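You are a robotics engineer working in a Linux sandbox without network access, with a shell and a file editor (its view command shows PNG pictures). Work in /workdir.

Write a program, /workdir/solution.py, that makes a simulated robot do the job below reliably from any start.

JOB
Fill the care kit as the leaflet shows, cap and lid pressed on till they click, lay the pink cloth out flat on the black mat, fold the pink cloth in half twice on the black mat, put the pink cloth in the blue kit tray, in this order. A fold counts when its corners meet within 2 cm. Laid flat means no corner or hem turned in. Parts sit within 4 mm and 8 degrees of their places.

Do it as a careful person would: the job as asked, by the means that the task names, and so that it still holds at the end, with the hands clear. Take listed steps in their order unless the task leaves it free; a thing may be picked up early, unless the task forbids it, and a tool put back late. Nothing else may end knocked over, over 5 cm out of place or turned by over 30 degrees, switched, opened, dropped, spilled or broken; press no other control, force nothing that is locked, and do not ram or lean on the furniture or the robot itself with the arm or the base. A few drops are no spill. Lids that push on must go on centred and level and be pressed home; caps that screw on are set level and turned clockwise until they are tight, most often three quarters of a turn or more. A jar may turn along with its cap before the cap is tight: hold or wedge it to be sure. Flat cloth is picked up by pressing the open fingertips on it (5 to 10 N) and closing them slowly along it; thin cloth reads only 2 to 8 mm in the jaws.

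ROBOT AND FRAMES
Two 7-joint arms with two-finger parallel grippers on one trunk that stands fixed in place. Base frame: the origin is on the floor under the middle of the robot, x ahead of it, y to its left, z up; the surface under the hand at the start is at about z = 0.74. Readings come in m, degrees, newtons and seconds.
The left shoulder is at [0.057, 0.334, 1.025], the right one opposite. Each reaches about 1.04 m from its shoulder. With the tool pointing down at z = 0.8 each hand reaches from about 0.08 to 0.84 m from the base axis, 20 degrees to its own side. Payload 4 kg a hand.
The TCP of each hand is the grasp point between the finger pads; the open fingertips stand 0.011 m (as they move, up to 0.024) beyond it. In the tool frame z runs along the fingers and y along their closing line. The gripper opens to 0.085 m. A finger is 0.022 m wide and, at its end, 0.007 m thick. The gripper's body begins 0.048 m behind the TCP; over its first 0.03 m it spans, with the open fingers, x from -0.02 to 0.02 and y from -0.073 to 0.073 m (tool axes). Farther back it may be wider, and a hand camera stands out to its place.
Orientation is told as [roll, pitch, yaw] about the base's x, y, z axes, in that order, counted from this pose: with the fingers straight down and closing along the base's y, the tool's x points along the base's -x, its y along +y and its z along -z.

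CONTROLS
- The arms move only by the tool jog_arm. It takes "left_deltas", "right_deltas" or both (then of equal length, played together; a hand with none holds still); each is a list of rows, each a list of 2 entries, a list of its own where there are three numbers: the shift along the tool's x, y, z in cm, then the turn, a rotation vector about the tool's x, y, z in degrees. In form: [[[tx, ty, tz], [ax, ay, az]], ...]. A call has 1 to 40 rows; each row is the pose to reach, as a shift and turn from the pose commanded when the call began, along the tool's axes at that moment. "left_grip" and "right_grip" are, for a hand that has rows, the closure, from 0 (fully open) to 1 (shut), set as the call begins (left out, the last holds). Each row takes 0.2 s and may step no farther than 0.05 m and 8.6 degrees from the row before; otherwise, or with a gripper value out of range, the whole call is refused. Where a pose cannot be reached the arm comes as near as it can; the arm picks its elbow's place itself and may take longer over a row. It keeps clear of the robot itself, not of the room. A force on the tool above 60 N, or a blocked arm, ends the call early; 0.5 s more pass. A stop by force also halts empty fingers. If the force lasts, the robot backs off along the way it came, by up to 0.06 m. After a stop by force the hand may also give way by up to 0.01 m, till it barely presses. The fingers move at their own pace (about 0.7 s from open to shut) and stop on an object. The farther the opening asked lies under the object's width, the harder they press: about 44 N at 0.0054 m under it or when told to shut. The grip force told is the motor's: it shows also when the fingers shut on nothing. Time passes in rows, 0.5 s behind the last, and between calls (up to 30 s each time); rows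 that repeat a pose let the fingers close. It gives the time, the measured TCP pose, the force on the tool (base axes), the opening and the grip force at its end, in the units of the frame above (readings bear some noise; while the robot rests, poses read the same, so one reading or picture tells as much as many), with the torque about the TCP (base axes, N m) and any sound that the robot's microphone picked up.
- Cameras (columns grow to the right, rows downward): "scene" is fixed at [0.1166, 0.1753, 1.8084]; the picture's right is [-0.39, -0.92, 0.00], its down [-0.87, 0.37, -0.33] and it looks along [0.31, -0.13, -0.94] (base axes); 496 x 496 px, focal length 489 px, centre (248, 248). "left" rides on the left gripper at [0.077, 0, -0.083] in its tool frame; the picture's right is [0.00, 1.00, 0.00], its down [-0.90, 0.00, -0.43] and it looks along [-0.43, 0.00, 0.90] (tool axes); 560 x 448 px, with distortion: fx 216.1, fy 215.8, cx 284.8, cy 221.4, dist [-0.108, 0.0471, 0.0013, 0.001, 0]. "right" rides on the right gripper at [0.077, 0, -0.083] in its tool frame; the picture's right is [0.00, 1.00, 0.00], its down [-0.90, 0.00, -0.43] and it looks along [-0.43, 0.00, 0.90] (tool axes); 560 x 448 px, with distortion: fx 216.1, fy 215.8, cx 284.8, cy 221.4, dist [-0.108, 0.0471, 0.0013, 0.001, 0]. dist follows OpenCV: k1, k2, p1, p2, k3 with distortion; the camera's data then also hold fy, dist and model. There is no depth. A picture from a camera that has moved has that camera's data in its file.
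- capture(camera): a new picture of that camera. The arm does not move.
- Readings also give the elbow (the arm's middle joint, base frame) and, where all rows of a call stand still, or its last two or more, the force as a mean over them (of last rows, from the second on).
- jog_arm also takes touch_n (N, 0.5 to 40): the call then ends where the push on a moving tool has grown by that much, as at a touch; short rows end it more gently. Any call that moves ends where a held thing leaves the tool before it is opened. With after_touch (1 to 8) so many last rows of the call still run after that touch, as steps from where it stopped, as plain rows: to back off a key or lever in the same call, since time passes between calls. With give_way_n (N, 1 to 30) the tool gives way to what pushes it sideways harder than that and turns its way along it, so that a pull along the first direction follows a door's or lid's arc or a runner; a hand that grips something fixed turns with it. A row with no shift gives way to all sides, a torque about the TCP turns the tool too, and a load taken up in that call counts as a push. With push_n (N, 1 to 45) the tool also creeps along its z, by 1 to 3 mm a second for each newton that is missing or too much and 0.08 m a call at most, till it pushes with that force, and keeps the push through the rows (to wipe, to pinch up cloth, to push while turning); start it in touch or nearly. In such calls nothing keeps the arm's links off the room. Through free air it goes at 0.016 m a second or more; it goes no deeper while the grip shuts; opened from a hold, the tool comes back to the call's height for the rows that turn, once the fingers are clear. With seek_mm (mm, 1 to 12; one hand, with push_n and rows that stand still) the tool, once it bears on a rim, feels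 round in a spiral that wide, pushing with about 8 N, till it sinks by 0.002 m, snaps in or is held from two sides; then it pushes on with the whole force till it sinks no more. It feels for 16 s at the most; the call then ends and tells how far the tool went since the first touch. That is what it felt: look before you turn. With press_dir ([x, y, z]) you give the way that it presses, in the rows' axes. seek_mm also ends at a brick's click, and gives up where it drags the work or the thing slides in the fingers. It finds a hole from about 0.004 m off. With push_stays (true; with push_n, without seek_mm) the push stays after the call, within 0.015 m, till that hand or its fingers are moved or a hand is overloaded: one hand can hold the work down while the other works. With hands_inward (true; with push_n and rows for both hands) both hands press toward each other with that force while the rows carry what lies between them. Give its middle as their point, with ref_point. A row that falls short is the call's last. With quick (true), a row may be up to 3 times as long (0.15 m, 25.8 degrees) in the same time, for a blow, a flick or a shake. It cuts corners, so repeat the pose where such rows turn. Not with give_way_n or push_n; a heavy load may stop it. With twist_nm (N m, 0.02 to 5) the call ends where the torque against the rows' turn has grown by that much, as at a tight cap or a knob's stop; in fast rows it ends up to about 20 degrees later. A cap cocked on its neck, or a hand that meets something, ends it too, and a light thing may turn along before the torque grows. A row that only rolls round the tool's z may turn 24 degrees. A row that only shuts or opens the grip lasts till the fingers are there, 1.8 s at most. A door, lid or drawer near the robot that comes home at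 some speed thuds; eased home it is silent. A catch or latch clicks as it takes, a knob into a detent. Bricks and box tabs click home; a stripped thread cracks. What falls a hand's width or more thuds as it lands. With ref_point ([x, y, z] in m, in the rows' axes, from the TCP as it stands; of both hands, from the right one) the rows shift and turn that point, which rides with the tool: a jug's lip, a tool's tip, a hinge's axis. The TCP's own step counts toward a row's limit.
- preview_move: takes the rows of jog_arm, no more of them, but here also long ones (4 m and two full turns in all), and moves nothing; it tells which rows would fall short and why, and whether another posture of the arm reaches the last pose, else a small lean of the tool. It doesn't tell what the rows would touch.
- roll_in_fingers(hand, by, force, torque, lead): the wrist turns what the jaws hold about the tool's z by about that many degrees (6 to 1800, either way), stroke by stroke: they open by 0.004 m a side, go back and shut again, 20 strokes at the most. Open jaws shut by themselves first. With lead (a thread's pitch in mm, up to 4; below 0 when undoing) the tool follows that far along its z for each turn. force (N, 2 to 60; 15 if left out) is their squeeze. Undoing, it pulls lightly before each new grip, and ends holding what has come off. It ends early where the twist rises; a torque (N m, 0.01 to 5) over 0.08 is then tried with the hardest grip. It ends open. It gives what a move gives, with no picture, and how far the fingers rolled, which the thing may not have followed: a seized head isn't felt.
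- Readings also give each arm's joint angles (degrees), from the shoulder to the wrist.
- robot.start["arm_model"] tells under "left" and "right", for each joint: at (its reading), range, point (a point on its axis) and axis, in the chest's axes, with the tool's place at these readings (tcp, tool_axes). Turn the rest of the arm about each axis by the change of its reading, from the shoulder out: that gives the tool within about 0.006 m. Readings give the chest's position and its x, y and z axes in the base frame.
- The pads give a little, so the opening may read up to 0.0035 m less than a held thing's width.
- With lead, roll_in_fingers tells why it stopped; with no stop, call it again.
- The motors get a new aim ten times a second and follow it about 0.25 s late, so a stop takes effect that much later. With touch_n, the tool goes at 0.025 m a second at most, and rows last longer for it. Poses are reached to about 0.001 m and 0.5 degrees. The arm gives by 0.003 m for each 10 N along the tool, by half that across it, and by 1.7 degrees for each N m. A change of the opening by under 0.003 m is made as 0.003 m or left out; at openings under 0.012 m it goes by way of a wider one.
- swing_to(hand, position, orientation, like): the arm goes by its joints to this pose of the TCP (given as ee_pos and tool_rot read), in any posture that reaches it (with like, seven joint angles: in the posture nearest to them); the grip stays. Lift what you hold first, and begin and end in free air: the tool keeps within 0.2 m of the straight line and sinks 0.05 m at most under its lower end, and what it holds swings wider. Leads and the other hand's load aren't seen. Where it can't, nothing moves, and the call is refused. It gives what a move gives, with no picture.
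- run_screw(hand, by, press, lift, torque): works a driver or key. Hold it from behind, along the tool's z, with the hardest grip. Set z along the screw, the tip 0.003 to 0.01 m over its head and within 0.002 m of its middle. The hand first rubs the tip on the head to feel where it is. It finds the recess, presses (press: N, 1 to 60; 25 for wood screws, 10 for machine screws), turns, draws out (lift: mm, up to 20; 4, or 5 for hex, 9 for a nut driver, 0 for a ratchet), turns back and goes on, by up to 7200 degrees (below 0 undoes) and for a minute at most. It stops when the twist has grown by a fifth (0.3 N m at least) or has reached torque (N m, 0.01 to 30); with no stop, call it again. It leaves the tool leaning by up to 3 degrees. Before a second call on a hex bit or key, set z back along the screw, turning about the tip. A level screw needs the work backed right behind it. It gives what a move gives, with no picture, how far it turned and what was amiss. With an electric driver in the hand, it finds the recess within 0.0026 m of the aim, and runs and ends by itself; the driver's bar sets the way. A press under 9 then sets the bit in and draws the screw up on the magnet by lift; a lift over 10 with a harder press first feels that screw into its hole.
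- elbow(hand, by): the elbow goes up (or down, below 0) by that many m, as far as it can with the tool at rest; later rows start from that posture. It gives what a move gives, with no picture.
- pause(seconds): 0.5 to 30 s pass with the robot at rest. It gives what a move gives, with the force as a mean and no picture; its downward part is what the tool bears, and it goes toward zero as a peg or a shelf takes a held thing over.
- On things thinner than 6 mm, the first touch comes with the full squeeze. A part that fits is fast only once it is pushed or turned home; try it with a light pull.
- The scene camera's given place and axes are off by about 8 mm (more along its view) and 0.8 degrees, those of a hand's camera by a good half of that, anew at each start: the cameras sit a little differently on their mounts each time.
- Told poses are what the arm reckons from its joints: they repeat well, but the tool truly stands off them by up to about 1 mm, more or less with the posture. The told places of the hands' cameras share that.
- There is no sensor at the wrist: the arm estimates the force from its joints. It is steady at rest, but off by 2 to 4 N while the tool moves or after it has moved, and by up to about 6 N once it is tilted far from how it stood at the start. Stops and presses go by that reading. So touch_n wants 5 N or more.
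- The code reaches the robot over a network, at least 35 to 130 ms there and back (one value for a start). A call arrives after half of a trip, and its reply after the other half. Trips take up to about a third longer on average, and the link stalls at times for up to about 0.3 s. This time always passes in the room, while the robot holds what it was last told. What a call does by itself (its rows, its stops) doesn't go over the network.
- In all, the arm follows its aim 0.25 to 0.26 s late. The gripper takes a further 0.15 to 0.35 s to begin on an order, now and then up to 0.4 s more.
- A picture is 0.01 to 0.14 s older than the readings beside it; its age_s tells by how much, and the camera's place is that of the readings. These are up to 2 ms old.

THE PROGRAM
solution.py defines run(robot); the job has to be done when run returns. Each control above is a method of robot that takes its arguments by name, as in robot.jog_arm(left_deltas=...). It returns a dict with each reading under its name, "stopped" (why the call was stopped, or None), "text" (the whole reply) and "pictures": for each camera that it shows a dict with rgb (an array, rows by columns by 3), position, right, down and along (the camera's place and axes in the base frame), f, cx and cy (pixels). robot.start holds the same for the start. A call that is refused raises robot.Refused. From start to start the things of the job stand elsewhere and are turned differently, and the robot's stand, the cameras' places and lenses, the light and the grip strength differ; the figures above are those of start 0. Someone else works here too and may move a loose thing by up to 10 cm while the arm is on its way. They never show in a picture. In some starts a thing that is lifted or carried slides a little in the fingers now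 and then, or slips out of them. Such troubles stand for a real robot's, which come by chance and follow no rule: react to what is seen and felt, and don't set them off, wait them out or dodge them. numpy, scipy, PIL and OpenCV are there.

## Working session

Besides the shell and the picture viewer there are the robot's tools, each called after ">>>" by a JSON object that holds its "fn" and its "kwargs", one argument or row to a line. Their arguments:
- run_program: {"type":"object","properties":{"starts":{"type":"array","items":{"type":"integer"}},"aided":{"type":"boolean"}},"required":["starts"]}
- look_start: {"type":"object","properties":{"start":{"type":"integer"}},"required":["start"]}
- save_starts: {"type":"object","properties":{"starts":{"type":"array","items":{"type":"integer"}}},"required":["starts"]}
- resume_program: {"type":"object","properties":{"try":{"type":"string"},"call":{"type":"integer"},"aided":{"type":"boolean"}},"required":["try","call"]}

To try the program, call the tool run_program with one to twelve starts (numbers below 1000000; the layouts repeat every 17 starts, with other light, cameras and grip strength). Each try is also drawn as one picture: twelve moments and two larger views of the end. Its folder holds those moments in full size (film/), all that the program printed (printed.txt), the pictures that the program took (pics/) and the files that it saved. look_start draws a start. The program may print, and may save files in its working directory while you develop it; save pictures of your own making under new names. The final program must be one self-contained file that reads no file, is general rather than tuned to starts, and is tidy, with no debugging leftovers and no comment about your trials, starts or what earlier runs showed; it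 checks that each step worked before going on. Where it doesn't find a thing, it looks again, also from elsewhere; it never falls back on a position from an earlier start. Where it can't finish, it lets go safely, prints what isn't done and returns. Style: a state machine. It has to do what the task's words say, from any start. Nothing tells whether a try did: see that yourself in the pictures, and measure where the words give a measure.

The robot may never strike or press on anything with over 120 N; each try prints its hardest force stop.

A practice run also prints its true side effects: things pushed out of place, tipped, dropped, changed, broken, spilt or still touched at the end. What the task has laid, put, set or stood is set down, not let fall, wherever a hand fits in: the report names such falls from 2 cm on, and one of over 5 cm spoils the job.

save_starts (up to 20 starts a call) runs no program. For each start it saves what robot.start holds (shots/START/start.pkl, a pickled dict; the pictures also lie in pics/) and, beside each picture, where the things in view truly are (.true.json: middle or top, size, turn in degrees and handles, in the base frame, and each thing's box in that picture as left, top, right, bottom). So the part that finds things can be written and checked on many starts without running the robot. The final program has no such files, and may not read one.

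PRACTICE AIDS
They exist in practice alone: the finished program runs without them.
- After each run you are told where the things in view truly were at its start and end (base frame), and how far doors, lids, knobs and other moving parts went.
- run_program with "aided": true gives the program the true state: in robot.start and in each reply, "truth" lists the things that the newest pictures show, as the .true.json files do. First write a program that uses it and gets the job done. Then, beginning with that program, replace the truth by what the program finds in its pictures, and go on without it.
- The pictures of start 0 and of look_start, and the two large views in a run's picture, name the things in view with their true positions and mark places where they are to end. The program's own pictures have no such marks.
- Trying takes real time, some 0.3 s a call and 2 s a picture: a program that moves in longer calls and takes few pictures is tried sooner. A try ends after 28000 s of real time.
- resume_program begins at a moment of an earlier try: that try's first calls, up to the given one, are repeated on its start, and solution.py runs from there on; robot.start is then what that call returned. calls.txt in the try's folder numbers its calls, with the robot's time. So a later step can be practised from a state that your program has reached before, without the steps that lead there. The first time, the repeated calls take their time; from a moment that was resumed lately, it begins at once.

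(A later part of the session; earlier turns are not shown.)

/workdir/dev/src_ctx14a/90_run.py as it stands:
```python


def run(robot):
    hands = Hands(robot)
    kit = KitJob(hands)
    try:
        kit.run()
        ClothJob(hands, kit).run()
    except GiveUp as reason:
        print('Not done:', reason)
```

```bash
cd /workdir; cat src/61_clothjob.py src/90_run.py
```

```text
CLOTH_STEPS = ['lay the cloth flat', 'fold it in half', 'fold it in half again', 'put it in the tray']


class ClothJob(ClothMoves):
    """Lays the cloth flat, folds it twice and puts it in the tray."""

    def __init__(self, hands, kit):
        super().__init__(hands)
        self.kit = kit
        self.folds = 0
        self.least_lack, self.stalled = math.inf, 0  # the flattest that it has lain, and how many looks ago
        self.dragged_to = []
        self.squared_at = None  # after how many drags it was last squared up
        self.steps_done = 0

    def undone(self):
        return CLOTH_STEPS[self.steps_done:]

    # ---- finding the mat and the cloth

    def begin(self):
        self.hands.move(right=[self.hands.pose['right'].at_least(OVER_PARTS + 0.05), REST['right']])
        return self.calibrate

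    def find_mat(self):
        for spot in ((0.48, 0.2), (0.4, 0.05), (0.55, 0.35), (0.6, 0.1)):
            view = self.look_from('left', lookout('left', spot, 0.48, pitch=10))
            self.mat = spot_mat(view)
            if self.mat:
                return view
        raise GiveUp('the mat is nowhere to be seen')

    def calibrate(self):
        """Finds how the left camera sits on its hand, and what stands behind the mat."""
        self.count('calibrate', 3)
        views = [self.find_mat()]
        ahead = azimuth('left', self.mat.origin)
        for x, y, height, heading, pitch in ((0, 0, 0.26, ahead + 90, 0), (-0.03, 0, 0.26, ahead - 90, 0),
                                             (0, 0, 0.42, 0, 8), (0.08, -0.1, 0.42, 0, 25), (0.12, 0.15, 0.42, 0, 28)):
            views.append(self.look_from('left', lookout('left', self.mat.world([x, y, 0]), height, heading, pitch)))
        self.mat, mount, share = align(MAT_OUTLINE, self.mat, views, self.hands.mounts['left'])
        if share < 0.6:
            return self.calibrate
        self.hands.mounts['left'] = mount
        self.room = Room(self.mat, views, self.kit)
        return self.inspect

    def inspect(self):
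        """Looks at the cloth and decides what it needs next."""
        self.count('look at the cloth', 60)
        shape = self.look_at_cloth(TABLE + 0.001 * 2 ** self.folds)
        on_mat = self.room.margin(shape.outline).min() > 0.002
        if self.folds == 2 and shape.is_rectangle(SIDE / 2 - 0.006, SIDE / 2):
            self.steps_done = 3
            return self.stow
        if self.folds and shape.is_rectangle(SIDE / 2, SIDE):
            self.steps_done = 2
            return self.fold_twice
        self.steps_done = 0
        if self.folds or shape.lack < self.least_lack - 0.006:
            self.folds, self.least_lack, self.stalled = 0, shape.lack, 0
        else:
            self.stalled += 1
        if shape.is_flat(0.011 if self.tries.get('turn the cloth over', 0) < 2 or self.stalled < 3 else 0.02):
            self.steps_done = int(on_mat)
            return self.square_up if on_mat else self.centre
        if self.stalled >= 7:
            return self.turn_over
        if shape.area < 0.052:
            return self.draw_out
        if self.stalled in (2, 5) and shape.lack < 0.05:
            return self.iron
        return self.centre if self.stalled in (3, 6) else self.smooth

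    # ---- laying it flat

    def drag(self, options, otherwise=None, run_up=0.0):
        """Makes the cheapest drag that the hand has room for, of options (cost, start, end)."""
        def cost(option):
            return option[0] + 3 * sum(norm(option[1] - end) < 0.03 for end in self.dragged_to[-3:])

        for _, start, end in sorted(options, key=cost):
            way = self.sliding_way(start, end)
            if way:
                self.dragged_to.append(end)
                self.slide(way, run_up * unit(end - start))
                return self.inspect
        return otherwise or self.turn_over

    def draw_out(self):
        """Draws a heap's most corner-like tip over the mat, so that the cloth trails out behind it."""
        shape, options = self.shape, []
        ends = self.mat.world(grid(0.18, 0.02))
        ends = ends[(ends[:, 0] < self.mat.origin[0] + 0.15) & (self.room.margin(ends) > 0.012)]
        for tip in shape.tips:
            way, length = unit(ends - tip.inside + 1e-9), norm(ends - tip.inside)
            outward = unit(unit(tip.point - shape.middle) - 0.5 * tip.inward)
            middles = shape.middle + way * np.maximum(length - 0.1, 0)[:, None]
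            cost = (min(tip.flaw, 5) + 5 * (1 - way @ outward) + 4 * ramp(length, 0.14, 0.0)
                    + 25 * norm(middles - self.mat.world([-0.01, -0.02, 0])))
            options.append((cost.min(), tip.inside, ends[cost.argmin()]))
        return self.drag(options)

    def corner_drags(self, unrolling):
        """Outward drags of the corners, rated by where they leave the cloth and by how much they unroll of it.

        What is turned under sticks to the mat, so it rolls out as the rest is drawn away from it.
        """
        shape, options = self.shape, []
        rim, gaps = shape.shortfalls()
        missing = norm(gaps)
        slants, lengths = np.array(list(itertools.product(range(-40, 41, 10), np.arange(0.06 if self.stalled else 0.03, 0.25, 0.015)))).T
        for tip in shape.tips:
            ends = tip.inside - lengths[:, None] * np.array([spin(slant) @ tip.inward for slant in slants])
            moved, turns = shape.dragged(tip.inside, ends, rim)
            outline, _ = shape.dragged(tip.inside, ends, shape.outline[::20])
            rolled = 0.4 * ((moved - rim) * unit(gaps + 1e-9)).sum(-1)
            rolled = np.minimum(rolled, np.maximum(rolled, 0) * ramp(missing, 0.02, 0.04))
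            left = np.maximum(missing + rolled, -0.01) * (missing > 0.009)
            cost = (unrolling * (1000 * left.mean(1) + 500 * left.max(1))
                    + 300 * np.maximum(0.03 - self.room.margin(moved), 0).mean(1)
                    + 300 * (~self.room.on_table(outline, 0) | (self.room.gap(outline) < 0.005)).mean(1)
                    + 0.15 * np.abs(wrap(4 * (shape.whole.turn + turns)) / 4)
                    + 2 / (1 + self.stalled) * np.clip(tip.flaw - 1.5, 0, 6) + (slants / 35) ** 2)
            cost[~self.room.on_table(ends, 0.018)] = math.inf
            options += [(cost[k], tip.inside, ends[k]) for k in np.argsort(cost)[:6] if cost[k] < math.inf]
        return options

    def smooth(self):
        return self.drag(self.corner_drags(unrolling=True))

    def centre(self):
        return self.drag(self.corner_drags(unrolling=False))

    def brush_out(self, point, lack, otherwise):
        """Brushes what may be curled up toward its place, point, presses it down there and draws the cloth taut."""
        whole = self.shape.whole
        outward = unit(whole.world(np.trunc(whole.local(point) / (0.4 * SIDE))) - whole.origin)
        start = point - 0.018 * outward
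        pulls = [length for length in (0.025, 0.015) if self.room.margin(point + length * outward) > 0.004] + [0.006]
        return self.drag([(-pull, start, start + pull * outward) for pull in pulls if self.room.on_table(start, 0.016)],
                         otherwise, 0.03 + 1.5 * lack)

    def iron(self):
        """What does not roll out may be creased upward."""
        point, gap = max(zip(*self.shape.shortfalls()), key=lambda pair: norm(pair[1]))
        return self.brush_out(point, norm(gap), self.centre)

    def square_up(self):
        """The near right corner ends up outermost, where it needs the most cloth: its diagonal must not be slack."""
        near_right, far_right, far_left, near_left = self.shape.corners()
        if norm(near_right - far_left) > norm(far_right - near_left) + 0.003 or self.squared_at == len(self.dragged_to):
            return self.fold_once
        self.squared_at = len(self.dragged_to) + 1
        return self.brush_out(near_right, 0.0, self.fold_once)

    def turn_over(self):
        """What dragging does not undo falls open when the cloth hangs by two neighbouring corners, or comes on top."""
        self.count('turn the cloth over', 8)
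        shape, plans, self.least_lack = self.shape, [], math.inf
        for first, second in itertools.permutations([tip for tip in shape.tips if tip.angle < 130], 2):
            beyond = shape.share_beyond(first.point, second.point)
            if 0.17 < norm(second.point - first.point) < 0.32 and beyond < 0.3:
                holds = self.pair_holds(first, second)
                if holds:
                    plans.append((min(first.flaw, 5) + min(second.flaw, 5) + 10 * beyond
                                  + sum(hold.cost for hold in holds.values()) / 3, holds))
        if not plans:
            return self.draw_out
        self.shake_out(min(plans, key=lambda plan: plan[0])[1])
        return self.inspect

    # ---- folding it

    def fold_once(self):
        """Both hands lift the cloth by the ends of its middle line, so that the halves hang equally long."""
        near_right, far_right, far_left, near_left = self.shape.corners()
        # Wrinkles run along the longer diagonal, so a side's slack lies in its half toward that.
        skew = np.clip((norm(far_right - near_left) - norm(far_left - near_right)) / 0.01, -0.6, 0.6)
        left, right = ((near + far) / 2 + unit(far - near) * share * max(0, SIDE - norm(far - near)) / 2
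                       for near, far, share in ((near_left, far_left, -skew), (near_right, far_right, skew)))
        inward = {'left': unit(right - left), 'right': unit(left - right)}
        onward = np.cross(inward['right'], UP)
        holds = {hand: self.best_hold(hand, end + inward[hand] * 0.014, onward, RIDGE)
                 for hand, end in (('left', left), ('right', right))}
        if not all(holds.values()):
            return self.centre
        if not self.approach(holds):
            self.let_go(*holds)
            return self.inspect
        self.gather(holds := self.land(holds))
        for hand, other in itertools.permutations(holds):
            if self.holding(other) and not self.holding(hand):  # a ridge that is lifted runs on to the far hem
                self.hands.move(**{one: self.hands.pose[one].shifted(UP * 0.025) for one in holds}, step=0.012)
                self.hands.set_opening(RIDGE.opening, hand)
                self.gather(self.land({hand: replace(holds[hand], pose=holds[hand].pose.shifted(inward[hand] * 0.01))}))
        if self.holding(*holds):
            self.folds = 1
            self.raise_ridge(0.04)
            self.trail(self.mat.world([0.04, -0.048, 0]), self.mat.way(0), 0.21, 0.025)
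        else:
            self.let_go(*holds)
        return self.inspect

    def fold_twice(self):
        """Lifts the strip by its middle line too: the left hand at the first fold, the right at both open hems."""
        self.count('fold the cloth again', 5)
        near_right, far_right, far_left, near_left = self.shape.corners()
        back = np.cross(unit(near_left + far_left - near_right - far_right), UP)
        hem, fold = self.shape.hem(-back, (near_right + near_left) / 2), self.shape.hem(back, (far_right + far_left) / 2)
        self.hands.move(left=tips_at(self.mat.world([0.1, 0.2, 0.22]), 0))
        if not self.approach({'right': astride('right', hem, back, 2)}):
            self.let_go('right')
            return self.inspect
        right, left = self.stand_on_lower_hem(hem, back), astride('left', fold + back * 0.005 + np.cross(UP, back) * 0.002, -back, 0)
        self.hover('left', left.pose, RIDGE.opening)
        holds = {**self.land({'left': left}), 'right': right}
        if self.gather(holds) and self.draw_taut(right, back):
            self.raise_ridge(0.04)
            if not self.leaves_cloth_at(self.hands.pose['right'].tip + back * 0.02):
                self.folds = 2
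                self.trail(self.mat.world([0.0, -0.125, 0]), self.mat.way(-90), 0.28, 0.0)
                return self.inspect
            self.raise_ridge(0.008)
        self.spread(holds)
        return self.inspect

    # ---- putting it in the tray

    def stow(self):
        """Draws the folded cloth by its last fold over the tray's rim, so that its layers never hang free."""
        self.count('put the cloth in the tray', 6)
        self.hands.move(left=REST['left'])
        self.kit.find_tray()
        near_right, far_right, *_ = self.shape.corners()
        tray, along = self.kit.tray, unit(far_right - near_right)
        inward = np.cross(UP, along)
        fold = self.shape.hem(-inward, (near_right + far_right) / 2)
        entered = self.room.in_tray(fold, 0.02)
        hold = self.best_hold('right', fold, inward, FOLD) or Hold(tips_at(at(fold, TABLE), bearing(along)), inward, FOLD)
        holds = {'right': replace(hold, level=TABLE + 0.001 + 0.003 * entered)}
        heading = hold.pose.heading + wrap(tray.turn - bearing(along))
        if not self.approach(holds) or not self.gather(self.land(holds)):
            self.let_go('right')
            return self.check_stowed
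        way = [at(self.hands.pose['right'].tip - inward * 0.005, TABLE + 0.03)] + [
            tray.world(COMPARTMENT + [0, y, z]) for y, z in ((0.144, 0.075), (-0.006, 0.075), (-0.041, 0.04), (-0.066, 0.011))]
        self.hands.move(right=[tips_at(point, heading) for point in way[:1] + way[1 + 2 * entered:]], step=0.015)
        self.let_go('right')
        return self.check_stowed

    def check_stowed(self):
        shape = self.look_at_cloth(TABLE + 0.008, self.mat.local(self.kit.tray.world(COMPARTMENT + [0, 0.05, 0]))[:2])
        return self.finish if self.room.in_tray(shape.outline, -0.004).all() else self.stow

    def finish(self):
        self.hands.move(left=REST['left'])

    def recover(self):
        """Trails what is still held down onto the mat, lets go and clears the hands away."""
        poses = dict(self.hands.pose)
        held = [hand for hand in poses if 0.0003 < self.hands.opening(hand) < 0.012 and poses[hand].tip[2] > TABLE + 0.05]
        if held:
            middle = np.mean([poses[hand].tip for hand in held], 0)
            for x, sink in ((-0.1, 0), (0.05, middle[2] - TABLE - 0.012)):
                shift = [self.mat.origin[0] + x - middle[0], 0, 0]
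                self.hands.move(**{hand: tips_at(poses[hand].tip + shift - UP * sink, poses[hand].heading)
                                   for hand in held}, step=0.025)
        self.hands.set_opening(0.04, 'left', 'right')
        for hand in ('left', 'right'):
            self.hands.move(**{hand: self.hands.pose[hand].at_least(OVER_PARTS + 0.05)})
        for hand in ('right', 'left'):
            self.hands.swing(hand, REST[hand])
        return self.inspect


def run(robot):
    hands = Hands(robot)
    kit = KitJob(hands)
    cloth = ClothJob(hands, kit)
    for job in (kit, cloth):
        try:
            job.run()
        except GiveUp as reason:
            with suppress(Interrupted, robot.Refused):
                job.recover()
            print(f'Gave up, as {reason}. Not done:', '; '.join(kit.undone() + cloth.undone()))
            return
```

```bash
cd /workdir; cat src/40_cloth.py; sed -n 1,80p src/50_job.py
```

```text
# ---------------------------------------------------------------------------- the cloth

SIDE = 0.298
MAT_HALF = np.array([0.195, 0.22])
MAT_OUTLINE = Outline(*rectangle(-MAT_HALF, MAT_HALF, 0.0), np.array([-0.5, 1.0, 0.0]))


def spot_mat(view):
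    """A rough place of the black mat, or None."""
    black = spot_rectangle(view, 'dark', TABLE, 0.06)
    if black is None or abs(max(black[1]) - 2 * MAT_HALF[1]) > 0.04:
        return None
    middle, sides, turn = black
    return Place(at(middle, TABLE), wrap(2 * (turn + 90 * (sides[0] > sides[1]))) / 2)


def is_pink(rgb):
    red, green, blue = np.moveaxis(rgb, -1, 0)
    excess = 0.65 * red + 0.35 * blue - green
    return (excess > np.maximum(12, 0.12 * red)) & (blue > 0.85 * green) & (red > 0.97 * blue) & (green > 0.35 * red)


class Room:
    """What the hands must keep clear of at the mat: the filled kit, and all that hides the table behind the mat."""

    STEP = 0.005

    def __init__(self, mat, views, kit):
        self.mat, self.kit = mat, kit
        cells = mat.origin + grid(0.6, self.STEP)
        on_mat = self.margin(cells) > -0.005
        free = (cells[:, 0] < mat.origin[0] + 0.13) | (np.abs(kit.tray.local(cells)[:, :2]) < TRAY_HALF + 0.015).all(1)
        for view in views:
            free |= view.shows(cells) & ((view.colour_at(cells, 'table') > 0.4) | is_pink(view.rgb[view.pixels(cells)])
                                         | on_mat & (view.colour_at(cells, 'dark') > 0.5))
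        self.first, self.gaps = cells[0], distance_transform_edt(~opened(square(~free), 5)) * self.STEP

    def margin(self, points):
        """How far inside the mat's edges the points lie."""
        return (MAT_HALF - np.abs(self.mat.local(points)[..., :2])).min(-1)

    def on_table(self, points, margin):
        """Do the points lie this far inside the table's edges and the tray's side?"""
        x, y, _ = np.moveaxis(self.mat.local(points), -1, 0)
        return np.minimum.reduce([x + 0.225, 0.27 - y, y + 0.225]) > margin

    def in_tray(self, points, margin):
        """Do the points lie this far inside the tray's compartment?"""
        return (np.abs(self.kit.tray.local(points) - COMPARTMENT)[..., :2] < 0.097 - margin).all(-1)

    def gap(self, points):
        """How far the points lie from what stands behind the mat."""
        index = np.rint((points - self.first) / self.STEP).astype(int).clip(0, len(self.gaps) - 1)
        return self.gaps[index[..., 0], index[..., 1]]

    def admits(self, pose, body):
        """Is there room for the hand, given by the points of its body, at pose?"""
        points = pose.point + body @ pose.axes.T
        return self.gap(points).min() > 0.012 and clearance(points, self.kit.tray, self.kit.standing()) > 0.008

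    def touching(self, hand, point, heading, opening=0.0, level=False, most=54):
        """The pose with the fingertips on point that leans least, or None. If level, both touch."""
        body = np.vstack(hand_pieces(opening))
        for pitch, roll in LEANS:
            if math.hypot(pitch, roll) > most:
                return None
            if roll == 0 or not level and pitch % 9 == roll % 9 == 0:
                pose = fingertips_on(point, heading, pitch, roll, opening)
                if reachable(hand, pose) and reachable(hand, pose.shifted(UP * 0.04)) and self.admits(pose, body):
                    return pose


def fingertips_on(point, heading, pitch, roll, opening):
    """The pose in which the fingertips' middle is over point and their lowest edge as high as it."""
    pose = Pose(point, heading, pitch, roll)
    edge = np.abs(pose.axes[2, :2]) @ [0.011, opening / 2 + 0.007]
    return pose.holding([0, 0, tip_length(opening)], point + UP * edge)


def line_through(points):
    """A line's middle and direction, and how far the points stray from it."""
    middle = points.mean(0)
    along = np.linalg.svd(points - middle, full_matrices=False)[2][0]
    along *= np.sign(along @ (points[-1] - points[0]))
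    return middle, along, np.abs((points - middle) @ np.cross(UP, along)).max()


def crossing(point, along, other, other_along):
    return point + along * np.linalg.lstsq(np.array([along, -other_along]).T, other - point, rcond=None)[0][0]


def hem_shift(view, points, outward):
    """How far outward the cloth's edge lies from the points where it was, or None if it is not near them."""
    offsets, strength = view.edges(np.maximum(view.rgb @ [1, -1, 0], 0), points, np.tile(-outward, (len(points), 1)), 0.012)
    return -np.median(offsets[strength > 0.3]) if (strength > 0.3).mean() > 0.5 else None


@dataclass(frozen=True, eq=False)
class Tip:
    """A point where the cloth's outline turns. flaw is near 0 where it looks like a true, flat corner."""
    index: int
    point: np.ndarray
    ahead: np.ndarray  # the outline's direction from here, counterclockwise
    behind: np.ndarray  # and clockwise
    angle: float
    flaw: float

    @property
    def inward(self):
        return unit(self.ahead + self.behind)

    @property
    def inside(self):
        """Where a fingertip just fits on it."""
        return self.point + 0.016 * self.inward


class Shape:
    """The cloth as seen from above. Its outline has a point each mm, counterclockwise."""

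    def __init__(self, outline):
        self.outline = outline
        moments = cv2.moments((outline[:, :2] * 1000).astype(np.float32))
        self.area = moments['m00'] / 1e6
        self.middle = at(np.array([moments['m10'], moments['m01']]) / moments['m00'] / 1000, outline[0, 2])
        behind, ahead = (np.roll(outline, shift, 0) - outline for shift in (14, -14))
        angles = np.degrees(np.arctan2(np.cross(ahead, behind)[:, 2], (ahead * behind).sum(1))) % 360
        self.tips = [self.tip(k) for k in np.flatnonzero(angles < 140)
                     if angles[k] == angles.take(k + np.arange(-12, 13), mode='wrap').min()]

    def stretch(self, index, first, last):
        """The outline's points from first to last mm beyond index."""
        return self.outline.take(index + np.arange(first, last, np.sign(last)), 0, mode='wrap')

    def tip(self, index):
        (middle, ahead, stray), (other, behind, other_stray) = (
            line_through(self.stretch(index, 5 * way, 30 * way)) for way in (1, -1))
        angle = (bearing(behind) - bearing(ahead)) % 360
        apex = crossing(middle, ahead, other, behind)
        blunt = norm(self.stretch(index, -6, 7) - apex).min()
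        bowed = max(line_through(self.stretch(index, 5 * way, 70 * way))[2] for way in (1, -1))
        flaw = (abs(angle - 90) / 10 + max(0, blunt - 0.0015) / 0.001 + max(0, stray - 0.0006, other_stray - 0.0006) / 0.0007
                + min(1.0, max(0, bowed - 0.002) / 0.003))
        return Tip(index, apex if blunt < 0.005 else self.outline[index], ahead, behind, angle, flaw)

    def edge(self, tip, way, distance):
        """The outline at this distance from the tip, counterclockwise (way 1) or clockwise (-1):
        its point, its direction away from the tip, and how far it strays from a straight line on the way."""
        mm = round(distance * 1000)
        point, along, _ = line_through(self.stretch(tip.index, (mm - 16) * way, (mm + 17) * way))
        return point, along, line_through(self.stretch(tip.index, 5 * way, (mm + 17) * way))[2]

    def corners(self):
        """Where the lines of its four sides meet: near right, far right, far left, near left."""
        middle, _, turn = cv2.minAreaRect(self.outline[:, :2].astype(np.float32))
        offsets, sides = self.outline - at(middle, self.middle[2]), []
        for outward in (towards(wrap(4 * turn) / 4 + a) for a in (180, -90, 0, 90)):
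            along = offsets @ np.cross(UP, outward)
            side = self.outline[(offsets @ outward > 0) & (np.abs(along) < 0.75 * along.max())]
            x, y, *point = cv2.fitLine(side[:, :2].astype(np.float32) * 1000, cv2.DIST_HUBER, 0, 0.01, 0.01).ravel()
            sides.append((at(point, self.middle[2] * 1000) / 1000, at((x, y), 0)))
        return np.array([crossing(*sides[k], *sides[(k + 1) % 4]) for k in range(4)])

    @cached_property
    def whole(self):
        """The place of the whole square whose sides follow most of the outline."""
        def flush(values):
            low, high = values.min() + SIDE / 2, values.max() - SIDE / 2
            middles = (low, high) if low - high > 0.012 else [(low + high) / 2]
            return max((np.exp(-((np.abs(values - middle) - SIDE / 2) / 0.005) ** 2).sum(), middle) for middle in middles)

        def fit(turn):
            (one, x), (other, y) = (flush(values) for values in (self.outline @ spin(turn)).T[:2])
            return one + other, Place(spin(turn) @ [x, y, self.middle[2]], turn)

        return max(map(fit, np.arange(-45, 45, 0.5)), key=lambda option: option[0])[1]

    def shortfalls(self):
        """Points round the whole square, and the way from the outline to each."""
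        rim = self.whole.world([point for point in grid(SIDE / 2, SIDE / 4) if np.abs(point).max() > 0.4 * SIDE])
        return rim, rim - self.outline[norm(rim[:, None] - self.outline).argmin(1)]

    @cached_property
    def lack(self):
        """By how much the outline falls short of the whole square, where it does most."""
        return norm(self.shortfalls()[1]).max()

    def is_flat(self, slack):
        return self.area > 0.955 * SIDE ** 2 and self.lack < slack

    def lies_in(self, view):
        """Does the view show the cloth's edges where they were?"""
        inward = np.cross(UP, unit(np.roll(self.outline, -5, 0) - np.roll(self.outline, 5, 0)))
        inside, outside = self.outline + 0.008 * inward, self.outline - 0.008 * inward
        fits = is_pink(view.rgb[view.pixels(inside)]) & ~is_pink(view.rgb[view.pixels(outside)])
        shown = view.shows(inside) & view.shows(outside)
        return fits[shown].sum() > 0.7 * shown.sum()

    def is_rectangle(self, width, length):
        """Is this the shape of layers of that size whose edges lie on each other?"""
        sides = sorted(cv2.minAreaRect(self.outline[:, :2].astype(np.float32))[1])
        return np.abs(np.subtract(sides, (width, length))).max() < 0.018 and self.area > 0.84 * width * length

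    def dragged(self, start, ends, points):
        """Where the points get to and how far the cloth turns, as it trails behind start going to each of the ends."""
        arm, axis, shifts = norm(start - self.middle), unit(start - self.middle), ends - start
        off = np.arctan2(np.cross(axis, shifts)[:, 2], shifts @ axis)
        turns = off - 2 * np.arctan(np.tan(off / 2) * np.exp(-norm(shifts) / (arm + self.area / 6 / arm)))
        spins = Rotation.from_rotvec(turns[:, None] * UP).as_matrix()
        return ends[:, None] + np.einsum('kij,pj->kpi', spins, points - start), np.degrees(turns)

    def hem(self, outward, point):
        """The outline's outermost point on the line through point, as a finger's width meets it."""
        beside = np.abs((self.outline - point) @ np.cross(UP, outward))
        return point + outward * ((self.outline[beside < beside.min() + 0.01] - point) @ outward).max()

    def share_beyond(self, a, b):
        """The share of the area that lies to the right of the line from a to b."""
        right = np.cross(UP, unit(a - b))
        cut = self.outline - np.minimum((self.outline - a) @ right, 0)[:, None] * right
        return cv2.contourArea(cut[:, :2].astype(np.float32)) / self.area


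def cloth_shape(view, middle, room, z=TABLE):
    """The shape of the cloth round middle, or None, and whether all of it is in view."""
    cells = at(middle, z) + grid(0.34, 0.001)
    image = square(np.stack([view.sample(view.rgb[..., k], cells) for k in range(3)], -1))
    red, shown = image[..., 0], square(view.shows(cells))
    glaring = (red > 200) & square((room.margin(cells) > 0) & (room.gap(cells) > 0.01) | room.in_tray(cells, 0.004))
    mask = largest(opened(shown & (is_pink(cv2.GaussianBlur(image, (0, 0), 1)) | glaring), 7)).astype(np.uint8)
    if mask.sum() < 3000:
        return None, False
    # The edge lies where the red is halfway between the cloth's and the ground's.
    inside, near = (grow(mask, np.ones((7, 7))) > 0 for grow in (cv2.erode, cv2.dilate))
    high, low = (cv2.GaussianBlur(red * zone, (0, 0), 4) / (cv2.GaussianBlur(np.float32(zone), (0, 0), 4) + 1e-9)
                 for zone in (inside, ~near))
    mask = inside | near & np.where(high > low + 25, red > (high + low) / 2, mask > 0)
    contour = max(cv2.findContours(mask.astype(np.uint8), cv2.RETR_EXTERNAL, cv2.CHAIN_APPROX_NONE)[0], key=len)[:, 0]
    outline = gaussian_filter1d(square(cells)[contour[:, 1], contour[:, 0]], 1.0, axis=0, mode='wrap')
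    outline = outline[::int(np.sign(cv2.contourArea(outline[:, :2].astype(np.float32), True)))]
    outline = np.vstack([outline, outline[:1]])
    run = np.r_[0, np.cumsum(norm(np.diff(outline, axis=0)))]
    outline = np.stack([np.interp(np.arange(0, run[-1], 0.001), run, column) for column in outline.T], -1)
    return Shape(outline), bool(np.pad(shown[1:-1, 1:-1], 1)[near].all())


# ---------------------------------------------------------------------------- the state machines

REST = {'left': Pose(np.array([0.5, 0.35, 1.05]), 0, 20), 'right': Pose(np.array([0.4, -0.4, 1.05]), 20, 20)}
OVER_PARTS = TABLE + 0.11  # nothing of the kit stands this high


def lookout(hand, point, height, heading=0.0, pitch=0.0):
    """The pose that has the hand's camera straight above point."""
    return reaching(hand, Pose(point, heading, pitch).holding(CAMERA_ON_TOOL, at(point, TABLE + height)), CAMERA_ON_TOOL)


class Machine:
    """Each state is a method that does one step and returns the next state, or None at the end."""

    def __init__(self, hands):
        self.hands = hands
        self.tries = {}

    def run(self):
        state = self.begin
        while state:
            try:
                state = state()
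            except (Interrupted, self.hands.robot.Refused) as reason:
                print('Interrupted:', reason)
                self.count('recover', 12)
                state = self.recover

    def count(self, what, most):
        """Counts a try at something and gives up when there have been too many."""
        self.tries[what] = self.tries.get(what, 0) + 1
        if self.tries[what] > most:
            raise GiveUp(f'it took too many tries to {what}')
        return self.tries[what]

    def look_from(self, hand, pose, opening=None):
        now = self.hands.pose[hand]
        self.hands.move(**{hand: [now.at_least(min(pose.point[2], OVER_PARTS + 0.03)), pose]}, opening=opening)
        return self.hands.look(hand)


KIT_ORDER = ('tin', 'blower', 'mist', 'lid', 'cap', 'brush', 'swab', 'dropper')  # the leaflet's steps
CLOSURES = {'lid': ('tin', 0.024), 'cap': ('mist', 0.066)}  # what it closes, and how high it sits on that
FINGER_ROOM = 0.016


class Held(NamedTuple):
    name: str
    pose: Pose  # the hand's, where it took the part
    hanging: float  # how far the part's foot hangs under the grasp point


class KitJob(Machine):
    """Fills the kit with the right hand."""

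    def __init__(self, hands):
        super().__init__(hands)
        self.tray = None
        self.views = []  # the last survey of the loose parts
        self.loose = {}  # name: foot, of the parts on the table
        self.seated = {}  # name: foot in the tray's frame
        self.clicked = set()
        self.held = None
        self.goal = None  # the hand's pose when the held part is home

    def undone(self):
        return [f'put the {name} in its place' for name in self.missing()]

    def missing(self):
        return [name for name in KIT_ORDER if name not in self.seated]

    # ---- finding the kit

    def begin(self):
        for hand in ('left', 'right'):
            self.hands.swing(hand, REST[hand])
        self.hands.set_opening(FULL_OPENING, 'left', 'right')
        return self.calibrate
```

```bash
cd /workdir; cat dev/spy.py; cat dev/e37.py dev/e38.py dev/nokit.py dev/mk.sh; diff dev/src_ctx15a/60_clothmoves.py src/60_clothmoves.py; diff dev/src_ctx15a/61_clothjob.py src/61_clothjob.py
```

```text
# ---- development wrapper
import builtins, time as _time, pickle as _pickle
CAP = 1e9
_log = open('log.txt', 'a', buffering=1)
def print(*a): builtins.print(*a, file=_log)
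_NAMES = dict(tin='silver polish tin', blower='red dust blower', mist='blue mist bottle', lid='purple tin lid', cap='orange pump cap', brush='yellow port brush', swab='green swab tube', dropper='brown dropper bottle', tray='blue kit tray', cloth='pink cloth', mat='black mat')
def _r(v, k=1000, n=1): return (np.asarray(v, float) * k).round(n).tolist()
def _i(v): return np.rint(np.asarray(v, float) * 1000).astype(int).tolist()
class Spy:
    def __init__(s, r):
        s.r = r; s.start = r.start; s.Refused = r.Refused; s.n = 0; s.truth = {}; s.t0 = _time.time(); s.take(r.start); s.last = r.start; s.job = None; s.story = []; s.state = ''; s.dbg = None
    def take(s, out):
        s.truth.update({t['name']: t for t in out.get('truth', [])})
    def T(s, n): return s.truth.get(_NAMES[n])
    def C(s): return np.array(s.T('cloth')['own_corners']) if s.T('cloth') else None
    def __getattr__(s, name):
        def call(**kw):
            out = getattr(s.r, name)(**kw); s.n += 1; s.take(out)
            if name != 'capture': s.last = out
            notes = ' '.join(l for l in out['text'].split('\n') if not l.startswith(('left_', 'right_', 'time_s', 'chest', 'left joints', 'right joints', 'truth')))
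            if name == 'capture':
                h = kw['camera']; print(f'  #{s.n} capture {h}')
                if h == 'scene': return out
                cv2.imwrite(f'shot_{s.n:03d}.png', out['pictures'][h]['rgb'][..., ::-1]) if isinstance(s.job, ClothJob) else 0; q = s.job.hands.measured(h); _pickle.dump((out['pictures'][h], (q.point, *q.angles), s.job.hands.opening(h), s.job.hands.mounts.get(h), out.get('truth')), open(f'cap_{s.n:03d}.pkl', 'wb'))
            else:
                hs = [h for h in ('left', 'right') if h + '_deltas' in kw or kw.get('hand') == h]
                opts = {k: (round(float(v), 2) if isinstance(v, float) else v) for k, v in kw.items() if not k.endswith('deltas') and k not in ('press_dir', 'position', 'orientation', 'like')}
                print(f'  #{s.n} t={out["time_s"]}', opts, *[f"{h[0]} {_r(out[h+'_ee_pos'])} {out[h+'_tool_rot']} F={out[h+'_force']} w={out[h+'_gripper_width']*1000:.1f}/{out[h+'_gripper_force']}" for h in hs], notes[:260])
                if getattr(s.job, 'held', None) and s.T(s.job.held[0]): t = s.T(s.job.held[0]); print('      inhand', s.job.held[0], _r(np.array(t['centre']) - out['right_ee_pos'], n=0), t['tilt'])
                if isinstance(s.job, ClothJob) and s.job.mat and s.T('cloth'): print('      cloth', _i(s.C() - s.job.mat.origin), s.T('cloth').get('lies_open'))
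            return out
        return call
def _trace(cls, name, show=None):
    f = getattr(cls, name)
    def g(self, *a, **k):
        if show is None:
            SPY.job = self; SPY.state = name; print(f'STATE {name} t={SPY.last.get("time_s")} wall={_time.time()-SPY.t0:.0f}')
            if SPY.last.get('time_s', 0) > CAP and name in ('inspect', 'survey', 'pick'): raise GiveUp('CAP')
        out = f(self, *a, **k)
        if show: print('   ', name, show(self, out, *a))
        return out
    g.__name__ = name
    setattr(cls, name, g)
def _tracef(name, show):
    f = globals()[name]
    def g(*a, **k):
        out = f(*a, **k); print('   ', name, show(out, *a)); return out
    globals()[name] = g
def _err(n, p):
    t = SPY.T(n)
    return f'{n} {_r(p)}' + (f' err {_r((np.array(p) - t["centre"])[:2])} z {t["foot_top_z"]} tilt {t["tilt"]}' if t else '')
_PN = {id(p): n for n, p in PARTS.items()}
_HELP = {'find_mat', 'find_tray', 'empty_pockets', 'standing', 'short_of_goal', 'holds', 'let_go_', 'look_at_cloth', 'undone', 'missing'}
for _c in (KitJob, ClothJob):
    for _n in [n for n, f in vars(_c).items() if hasattr(f, '__code__') and n not in _HELP and f.__code__.co_argcount == 1 and not f.__code__.co_flags & 4]: _trace(_c, _n)
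for _n in ('recover', 'survey'): _trace(KitJob, _n, lambda s, o, _n=_n: SPY.story.append(_n[:3]))
_trace(KitJob, 'check', lambda s, o: SPY.story.append(('' if o == s.pick else '!') + 'k'))
_trace(ClothMoves, 'leaves_cloth_at', lambda s, o, p: o and _note('DROPPED'))
_trace(KitJob, 'measure', lambda s, o, n, *a: None if o is None else _err(n, o))
_trace(KitJob, 'picking_pose', lambda s, o, n: (n, o.angles.round()))
_trace(Part, 'spot', lambda s, o, *a: (_err(_PN[id(s)], o[0]), round(float(o[1]), 2)))
_tracef('align', lambda o, *a: (_r(o[0].origin[:2]), round(o[0].turn, 2), None if o[1] is None else _r(o[1]), round(float(o[2]), 2)))
_tracef('centre_of_rings', lambda o, v, g, *a: (_r(o), 'moved', _r((o - g)[:2])))

def _px(p): return tuple(int(round(x)) for x in ((SPY.dbg[1][1] + .27 - p[1]) * 1000, (SPY.dbg[1][0] + .27 - p[0]) * 1000))
def _save(): cv2.imwrite(SPY.dbg[2], SPY.dbg[0])
def _note(text):
    SPY.story.append(text); print('  NOTE', text)
    if SPY.dbg: SPY.dbg[3] += 1; cv2.putText(SPY.dbg[0], text, (4, 540 - 24 * SPY.dbg[3]), 0, .8, (0, 255, 255), 2, cv2.LINE_AA); _save()
def _drawn(o, view, middle, room, z=TABLE):
    shape, whole = o
    if shape is None or not whole: return None
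    cells = at(middle, z) + grid(0.27, 0.001)[::-1]
    im = np.ascontiguousarray(square(np.stack([view.sample(view.rgb[..., k], cells) for k in (2, 1, 0)], -1)).astype(np.uint8))
    im[square((room.gap(cells) > 0) & (room.gap(cells) < .006))] = (0, 0, 200)
    SPY.dbg = [im, middle, f'dbg_{SPY.n:03d}.png', 0]
    for t in shape.tips:
        c = (0, 255, 0) if t.flaw < 2 else (0, 160, 255)
        cv2.circle(im, _px(t.point), 5, c, 1, cv2.LINE_AA); cv2.putText(im, f'{t.flaw:.1f}', np.add(_px(t.point), (7, -5)).tolist(), 0, .6, c, 1, cv2.LINE_AA)
    C = SPY.C()
    if C is not None:
        for k, c in enumerate(C):
            cv2.drawMarker(im, _px(c), (255, 255, 0), cv2.MARKER_TILTED_CROSS, 7); cv2.putText(im, f'c{k}' + (f':{(c[2]-TABLE)*1000:.0f}' if c[2] > TABLE + .0075 else ''), np.add(_px(c), (5, 18)).tolist(), 0, .6, (255, 255, 0), 1, cv2.LINE_AA)
    _note(f'{shape.area / SIDE ** 2 * 100:.0f}'); print('    open', SPY.T('cloth') and SPY.T('cloth').get('lies_open'))
    folds = getattr(SPY.job, 'folds', 0)
    if C is not None and folds == 1:
        o = np.argsort(-C[:, 1]); L, R = (sorted(k, key=lambda i: -SPY.flat[i, 0]) for k in (o[:2], o[2:]))
        _note('T-B' + ''.join(str(_i((C[k[1]] - C[k[0]])[:2])).replace(' ', '') for k in (L, R)))
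    elif C is not None and folds == 2: _note(f'all{_i(norm(C[:, None] - C).max())}'); _note(''.join(str(_i((C[k] - C[np.argmax(SPY.flat @ [1, -1, 0])])[:2])).replace(' ', '') for k in np.argsort(-SPY.flat @ [2, -1, 0])[1:]))
    elif C is not None: SPY.flat = C
    return round(shape.area, 4), [(_i(t.point[:2] - room.mat.origin[:2]), round(t.angle), round(float(t.flaw), 1)) for t in shape.tips]
_tracef('cloth_shape', _drawn)
_tracef('hem_shift', lambda o, *a: o and _r(o))
def _slid(s, o, way, run_up):
    cv2.arrowedLine(SPY.dbg[0], _px(way[0].tip), _px(way[-1].tip), (0, 0, 255), 2, cv2.LINE_AA, tipLength=.1); _save(); SPY.story.append({'smooth': 'S', 'draw_out': 'D', 'centre': 'C', 'iron': 'I', 'square_up': 'Q'}.get(SPY.state, '?'))
    return [(_i(q.tip - s.mat.origin), q.angles.round().tolist()) for q in way]
_trace(ClothMoves, 'slide', _slid)
def _pinched(s, o, holds):
    out = []
    for h, hold in holds.items():
        p = hold.pose.point + hold.pose.axes[:, 2] * tip_length(hold.grip.opening); y = hold.pose.axes[:, 1] * hold.grip.opening / 2
        cv2.line(SPY.dbg[0], _px(p - y), _px(p + y), (255, 0, 0) if s.holding(h) else (0, 0, 255), 2, cv2.LINE_AA); cv2.putText(SPY.dbg[0], h[0], np.add(_px(p), (6, 0)).tolist(), 0, .6, (255, 0, 0), 1, cv2.LINE_AA)
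        out.append((h, hold.pose.angles.round().tolist(), round(hold.turn), s.hands.opening(h)))
    _save(); SPY.story.append('P' + '/'.join(f'{s.hands.opening(h) * 1000:.1f}' for h in holds))
    return out
_trace(ClothMoves, 'gather', _pinched)
_trace(Shape, 'lies_in', lambda s, o, v: o or _note('MOVED'))
_trace(Shape, 'is_flat', lambda s, o, sl: (o, _i(s.lack), s.whole.turn))
_trace(Shape, 'is_rectangle', lambda s, o, w, l: (o, _i(sorted(cv2.minAreaRect(s.outline[:, :2].astype(np.float32))[1])), round(s.area / w / l, 2)))
_trace(ClothMoves, 'trail', lambda s, o, *a: '')
_lg = ClothMoves.let_go
def _let_go(self, *hs, **k):
    SPY.story.append('J' + '/'.join(f'{self.hands.opening(h) * 1000:.1f}' for h in hs)); _lg(self, *hs, **k)
ClothMoves.let_go = _let_go
for _n, _t in (('draw_taut', 'R'),): _trace(ClothMoves, _n, lambda s, o, *a, _t=_t: SPY.story.append(f'{_t}{s.hands.opening("right") * 1000:.1f}'))
_trace(Shape, 'corners', lambda s, o: ('sides', _i(norm(o - np.roll(o, -1, 0))), 'diag', _i(norm(o[:2] - o[2:]))))
_hs0 = hem_shift
def hem_shift(*a):
    o = _hs0(*a); SPY.story.append('h-' if o is None else f'h{o * 1000:.0f}'); return o
_run = run
def run(robot):
    global SPY
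    SPY = Spy(robot)
    try: _run(SPY)
    finally: print('STORY', ' '.join(SPY.story))
    pass
CAP = 620
_inspect0 = ClothJob.inspect
def _inspect(self):
    global CAP
    folds = self.folds
    if folds: CAP = 900
    state = _inspect0(self)
    if folds and not self.folds: _note('REJECTED'); return None
    return state
ClothJob.inspect = _inspect
CAP = 520
_inspect0 = ClothJob.inspect
def _inspect(self):
    global CAP
    folds = self.folds
    if folds: CAP = 900
    state = _inspect0(self)
    if folds and not self.folds: _note('REJECTED'); return None
    return state
ClothJob.inspect = _inspect
_trace(ClothMoves, 'shake_out', lambda s, o, h: SPY.story.append('FLIP'))


def _run(robot):
    hands = Hands(robot); kit = SPY.job = KitJob(hands)
    kit.begin(); kit.calibrate()
    for n in KIT_ORDER: kit.seated[n] = kit.tray.local(kit.seat_of(n))
    try: ClothJob(hands, kit).run()
    except GiveUp as reason: print('Not done:', reason)
#!/bin/bash
# mk.sh [extra dev files]: build solution.py with the development wrapper
cd /workdir; cat src/*.py dev/spy.py "$@" > solution.py; python3 -m py_compile solution.py
14,15c14
< FLAP = Grip(0.036, 0.018, 0.0, 0.5)  # astride a fold that stands up
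< TWO_LAYERS = 0.00255  # a ridge of one layer reads less in the jaws
---
> FOLD = Grip(0.036, 0.014, 1.5, 0.5)  # turns a folded edge up against the inner finger, which pins the layers
97,101c96,102
<     def slide(self, way):
<         """Draws the cloth's top layer along with the shut left fingertips, through the given poses."""
<         self.hover('left', way[0], 0.0)
<         self.hands.move(left=way[0].shifted(UP * 0.014), step=0.02)
<         landing = [way[0].shifted(UP * z) for z in (0.007, 0.002)]
---
>     def slide(self, way, run_up):
>         """Draws the cloth's top layer along with the shut left fingertips, through the given poses.
>         They skim over it along run_up before they land."""
>         first = way[0].shifted(-run_up)
>         self.hover('left', first, 0.0)
>         self.hands.move(left=first.shifted(UP * 0.014), step=0.02)
>         landing = [first.shifted(UP * 0.007), first.shifted(UP * 0.004), way[0].shifted(UP * 0.003)]
175,181d175
<     def pinch_flap(self, hold, height):
<         """Shuts the hovering right hand on a fold, with the fingertips at this height. Tells whether it holds it."""
<         self.hands.move(right=hold.closed_to(FLAP.opening, TABLE + 0.02), step=0.012)
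<         for opening in (FLAP.opening, 0.027, 0.018, 0.012, 0.0):
<             self.hands.bear_down({'right': [hold.closed_to(max(opening, 0.004), TABLE + height)] * 3}, opening)
<         return self.holding('right')
< 
218,219c212,213
<         On its way down the ridge travels by run, which unrolls corners that meet the mat the wrong way round.
<         It comes to rest across the way onward, with its middle at end.
---
>         On its way down the ridge travels onward by run, which unrolls corners that meet the mat the wrong way round.
>         It comes to rest across that way, with its middle at end.
228,229c222,223
<         self.carry([station(start, 0.165, 0), station(end - run, 0.165)], 0.02)
<         self.carry([station(end - run * left, height)
---
>         self.carry([station(start, 0.165, 0), station(end - onward * run, 0.165)], 0.02)
>         self.carry([station(end - onward * run * left, height)
244,248c238,239
<         """Holds for both hands at two tips that follow each other counterclockwise, or None."""
<         ends, pairs = [(first, 1), (second, -1)], []
<         for left, right in (ends, ends[::-1]):
<             if left[0].point[1] > right[0].point[1] - 0.05:
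<                 pairs += itertools.product(self.corner_holds('left', *left), self.corner_holds('right', *right))
---
>         """Holds for the left hand at a tip and for the right at the next one counterclockwise, or None."""
>         pairs = itertools.product(self.corner_holds('left', first, 1), self.corner_holds('right', second, -1))
250c241
<             if hands_apart(left.pose, right.pose):
---
>             if first.point[1] > second.point[1] - 0.05 and hands_apart(left.pose, right.pose):
14a15
>         self.squared_at = None  # after how many drags it was last squared up
65c66
<         if shape.is_flat(0.011 if self.stalled < 3 else 0.02):
---
>         if shape.is_flat(0.011 if self.tries.get('turn the cloth over', 0) < 2 or self.stalled < 3 else 0.02):
67,69c68,70
<             return self.fold_once if on_mat else self.centre
<         if self.stalled >= 8:
<             return self.lift_and_lay
---
>             return self.square_up if on_mat else self.centre
>         if self.stalled >= 7:
>             return self.turn_over
72c73
<         if self.stalled in (2, 5) and shape.lack < 0.04:
---
>         if self.stalled in (2, 5) and shape.lack < 0.05:
74c75
<         return self.centre if self.stalled == 3 else self.smooth
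---
>         return self.centre if self.stalled in (3, 6) else self.smooth
78c79
<     def drag(self, options, otherwise=None):
---
>     def drag(self, options, otherwise=None, run_up=0.0):
87c88
<                 self.slide(way)
---
>                 self.slide(way, run_up * unit(end - start))
89c90
<         return otherwise or self.lift_and_lay
---
>         return otherwise or self.turn_over
92,95c93
<         """Draws a heap over the mat, so that the cloth trails out behind the fingertips.
< 
<         A fold that they press on stays creased, so they stand on a flat corner, or else on a long stretch of hem.
<         """
---
>         """Draws a heap's most corner-like tip over the mat, so that the cloth trails out behind it."""
99,102c97,99
<         corners = [(0.5 * tip.flaw + 12 * ramp(tip.flaw, 2.3, 2.9), tip.inside, tip.inward) for tip in shape.tips]
<         for doubt, start, inward in corners + [(3 + doubt, *hem) for doubt, *hem in shape.hems()]:
<             way, length = unit(ends - start + 1e-9), norm(ends - start)
<             outward = unit(unit(start - shape.middle) - 0.5 * inward)
---
>         for tip in shape.tips:
>             way, length = unit(ends - tip.inside + 1e-9), norm(ends - tip.inside)
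>             outward = unit(unit(tip.point - shape.middle) - 0.5 * tip.inward)
104c101
<             cost = (doubt + 5 * (1 - way @ outward) + 4 * ramp(length, 0.14, 0.0)
---
>             cost = (min(tip.flaw, 5) + 5 * (1 - way @ outward) + 4 * ramp(length, 0.14, 0.0)
106c103
<             options.append((cost.min(), start, ends[cost.argmin()]))
---
>             options.append((cost.min(), tip.inside, ends[cost.argmin()]))
129c126
<                     + 25 / (1 + self.stalled) * ramp(tip.flaw, 1.8, 3.3) + (slants / 35) ** 2)
---
>                     + 2 / (1 + self.stalled) * np.clip(tip.flaw - 1.5, 0, 6) + (slants / 35) ** 2)
139a137,145
>     def brush_out(self, point, lack, otherwise):
>         """Brushes what may be curled up toward its place, point, presses it down there and draws the cloth taut."""
>         whole = self.shape.whole
>         outward = unit(whole.world(np.trunc(whole.local(point) / (0.4 * SIDE))) - whole.origin)
>         start = point - 0.018 * outward
>         pulls = [length for length in (0.025, 0.015) if self.room.margin(point + length * outward) > 0.004] + [0.006]
>         return self.drag([(-pull, start, start + pull * outward) for pull in pulls if self.room.on_table(start, 0.016)],
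>                          otherwise, 0.03 + 1.5 * lack)
> 
141,150c147,161
<         """What does not roll out may be curled up: strokes it down toward its place."""
<         rim, gaps = self.shape.shortfalls()
<         point, gap = max(zip(rim, gaps), key=lambda pair: norm(pair[1]))
<         start = point - gap - 0.016 * unit(gap)
<         ends = [start + length * unit(gap) for length in (0.06, 0.04, 0.02)]
<         return self.drag([(-norm(end - start), start, end) for end in ends if self.room.on_table(end, 0.012)], self.centre)
< 
<     def lift_and_lay(self):
<         """What dragging does not undo falls open when the cloth hangs by two neighbouring corners."""
<         self.count('lift the cloth', 8)
---
>         """What does not roll out may be creased upward."""
>         point, gap = max(zip(*self.shape.shortfalls()), key=lambda pair: norm(pair[1]))
>         return self.brush_out(point, norm(gap), self.centre)
> 
>     def square_up(self):
>         """The near right corner ends up outermost, where it needs the most cloth: its diagonal must not be slack."""
>         near_right, far_right, far_left, near_left = self.shape.corners()
>         if norm(near_right - far_left) > norm(far_right - near_left) + 0.003 or self.squared_at == len(self.dragged_to):
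>             return self.fold_once
>         self.squared_at = len(self.dragged_to) + 1
>         return self.brush_out(near_right, 0.0, self.fold_once)
> 
>     def turn_over(self):
>         """What dragging does not undo falls open when the cloth hangs by two neighbouring corners, or comes on top."""
>         self.count('turn the cloth over', 8)
191c202
<             self.trail(self.mat.world([0.04, -0.048, 0]), self.mat.way(0), 0.21 * self.mat.way(0), 0.025)
---
>             self.trail(self.mat.world([0.04, -0.048, 0]), self.mat.way(0), 0.21, 0.025)
206c217
<         right, left = self.stand_on_lower_hem(hem, back), astride('left', fold + back * 0.01, -back, 0)
---
>         right, left = self.stand_on_lower_hem(hem, back), astride('left', fold + back * 0.005 + np.cross(UP, back) * 0.002, -back, 0)
209c220
<         if self.gather(holds) and self.hands.opening('right') > TWO_LAYERS and self.draw_taut(right, back):
---
>         if self.gather(holds) and self.draw_taut(right, back):
212,213c223,224
<                 self.folds = 2  # a slant toward the first fold draws the slack out of the layer on the mat
<                 self.trail(self.mat.world([0.035, -0.125, 0]), self.mat.way(-90), 0.28 * self.mat.way(-73), 0.0)
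---
>                 self.folds = 2
>                 self.trail(self.mat.world([0.0, -0.125, 0]), self.mat.way(-90), 0.28, 0.0)
223c234
<         tries = self.count('put the cloth in the tray', 6)
---
>         self.count('put the cloth in the tray', 6)
231c242,243
<         hold = self.best_hold('right', fold, inward, FLAP) or Hold(tips_at(at(fold, TABLE), bearing(along)), inward, FLAP)
---
>         hold = self.best_hold('right', fold, inward, FOLD) or Hold(tips_at(at(fold, TABLE), bearing(along)), inward, FOLD)
>         holds = {'right': replace(hold, level=TABLE + 0.001 + 0.003 * entered)}
233c245
<         if not self.approach({'right': hold}) or not self.pinch_flap(hold, max(0.007 - 0.002 * tries, 0.001) + 0.004 * entered):
---
>         if not self.approach(holds) or not self.gather(self.land(holds)):
```

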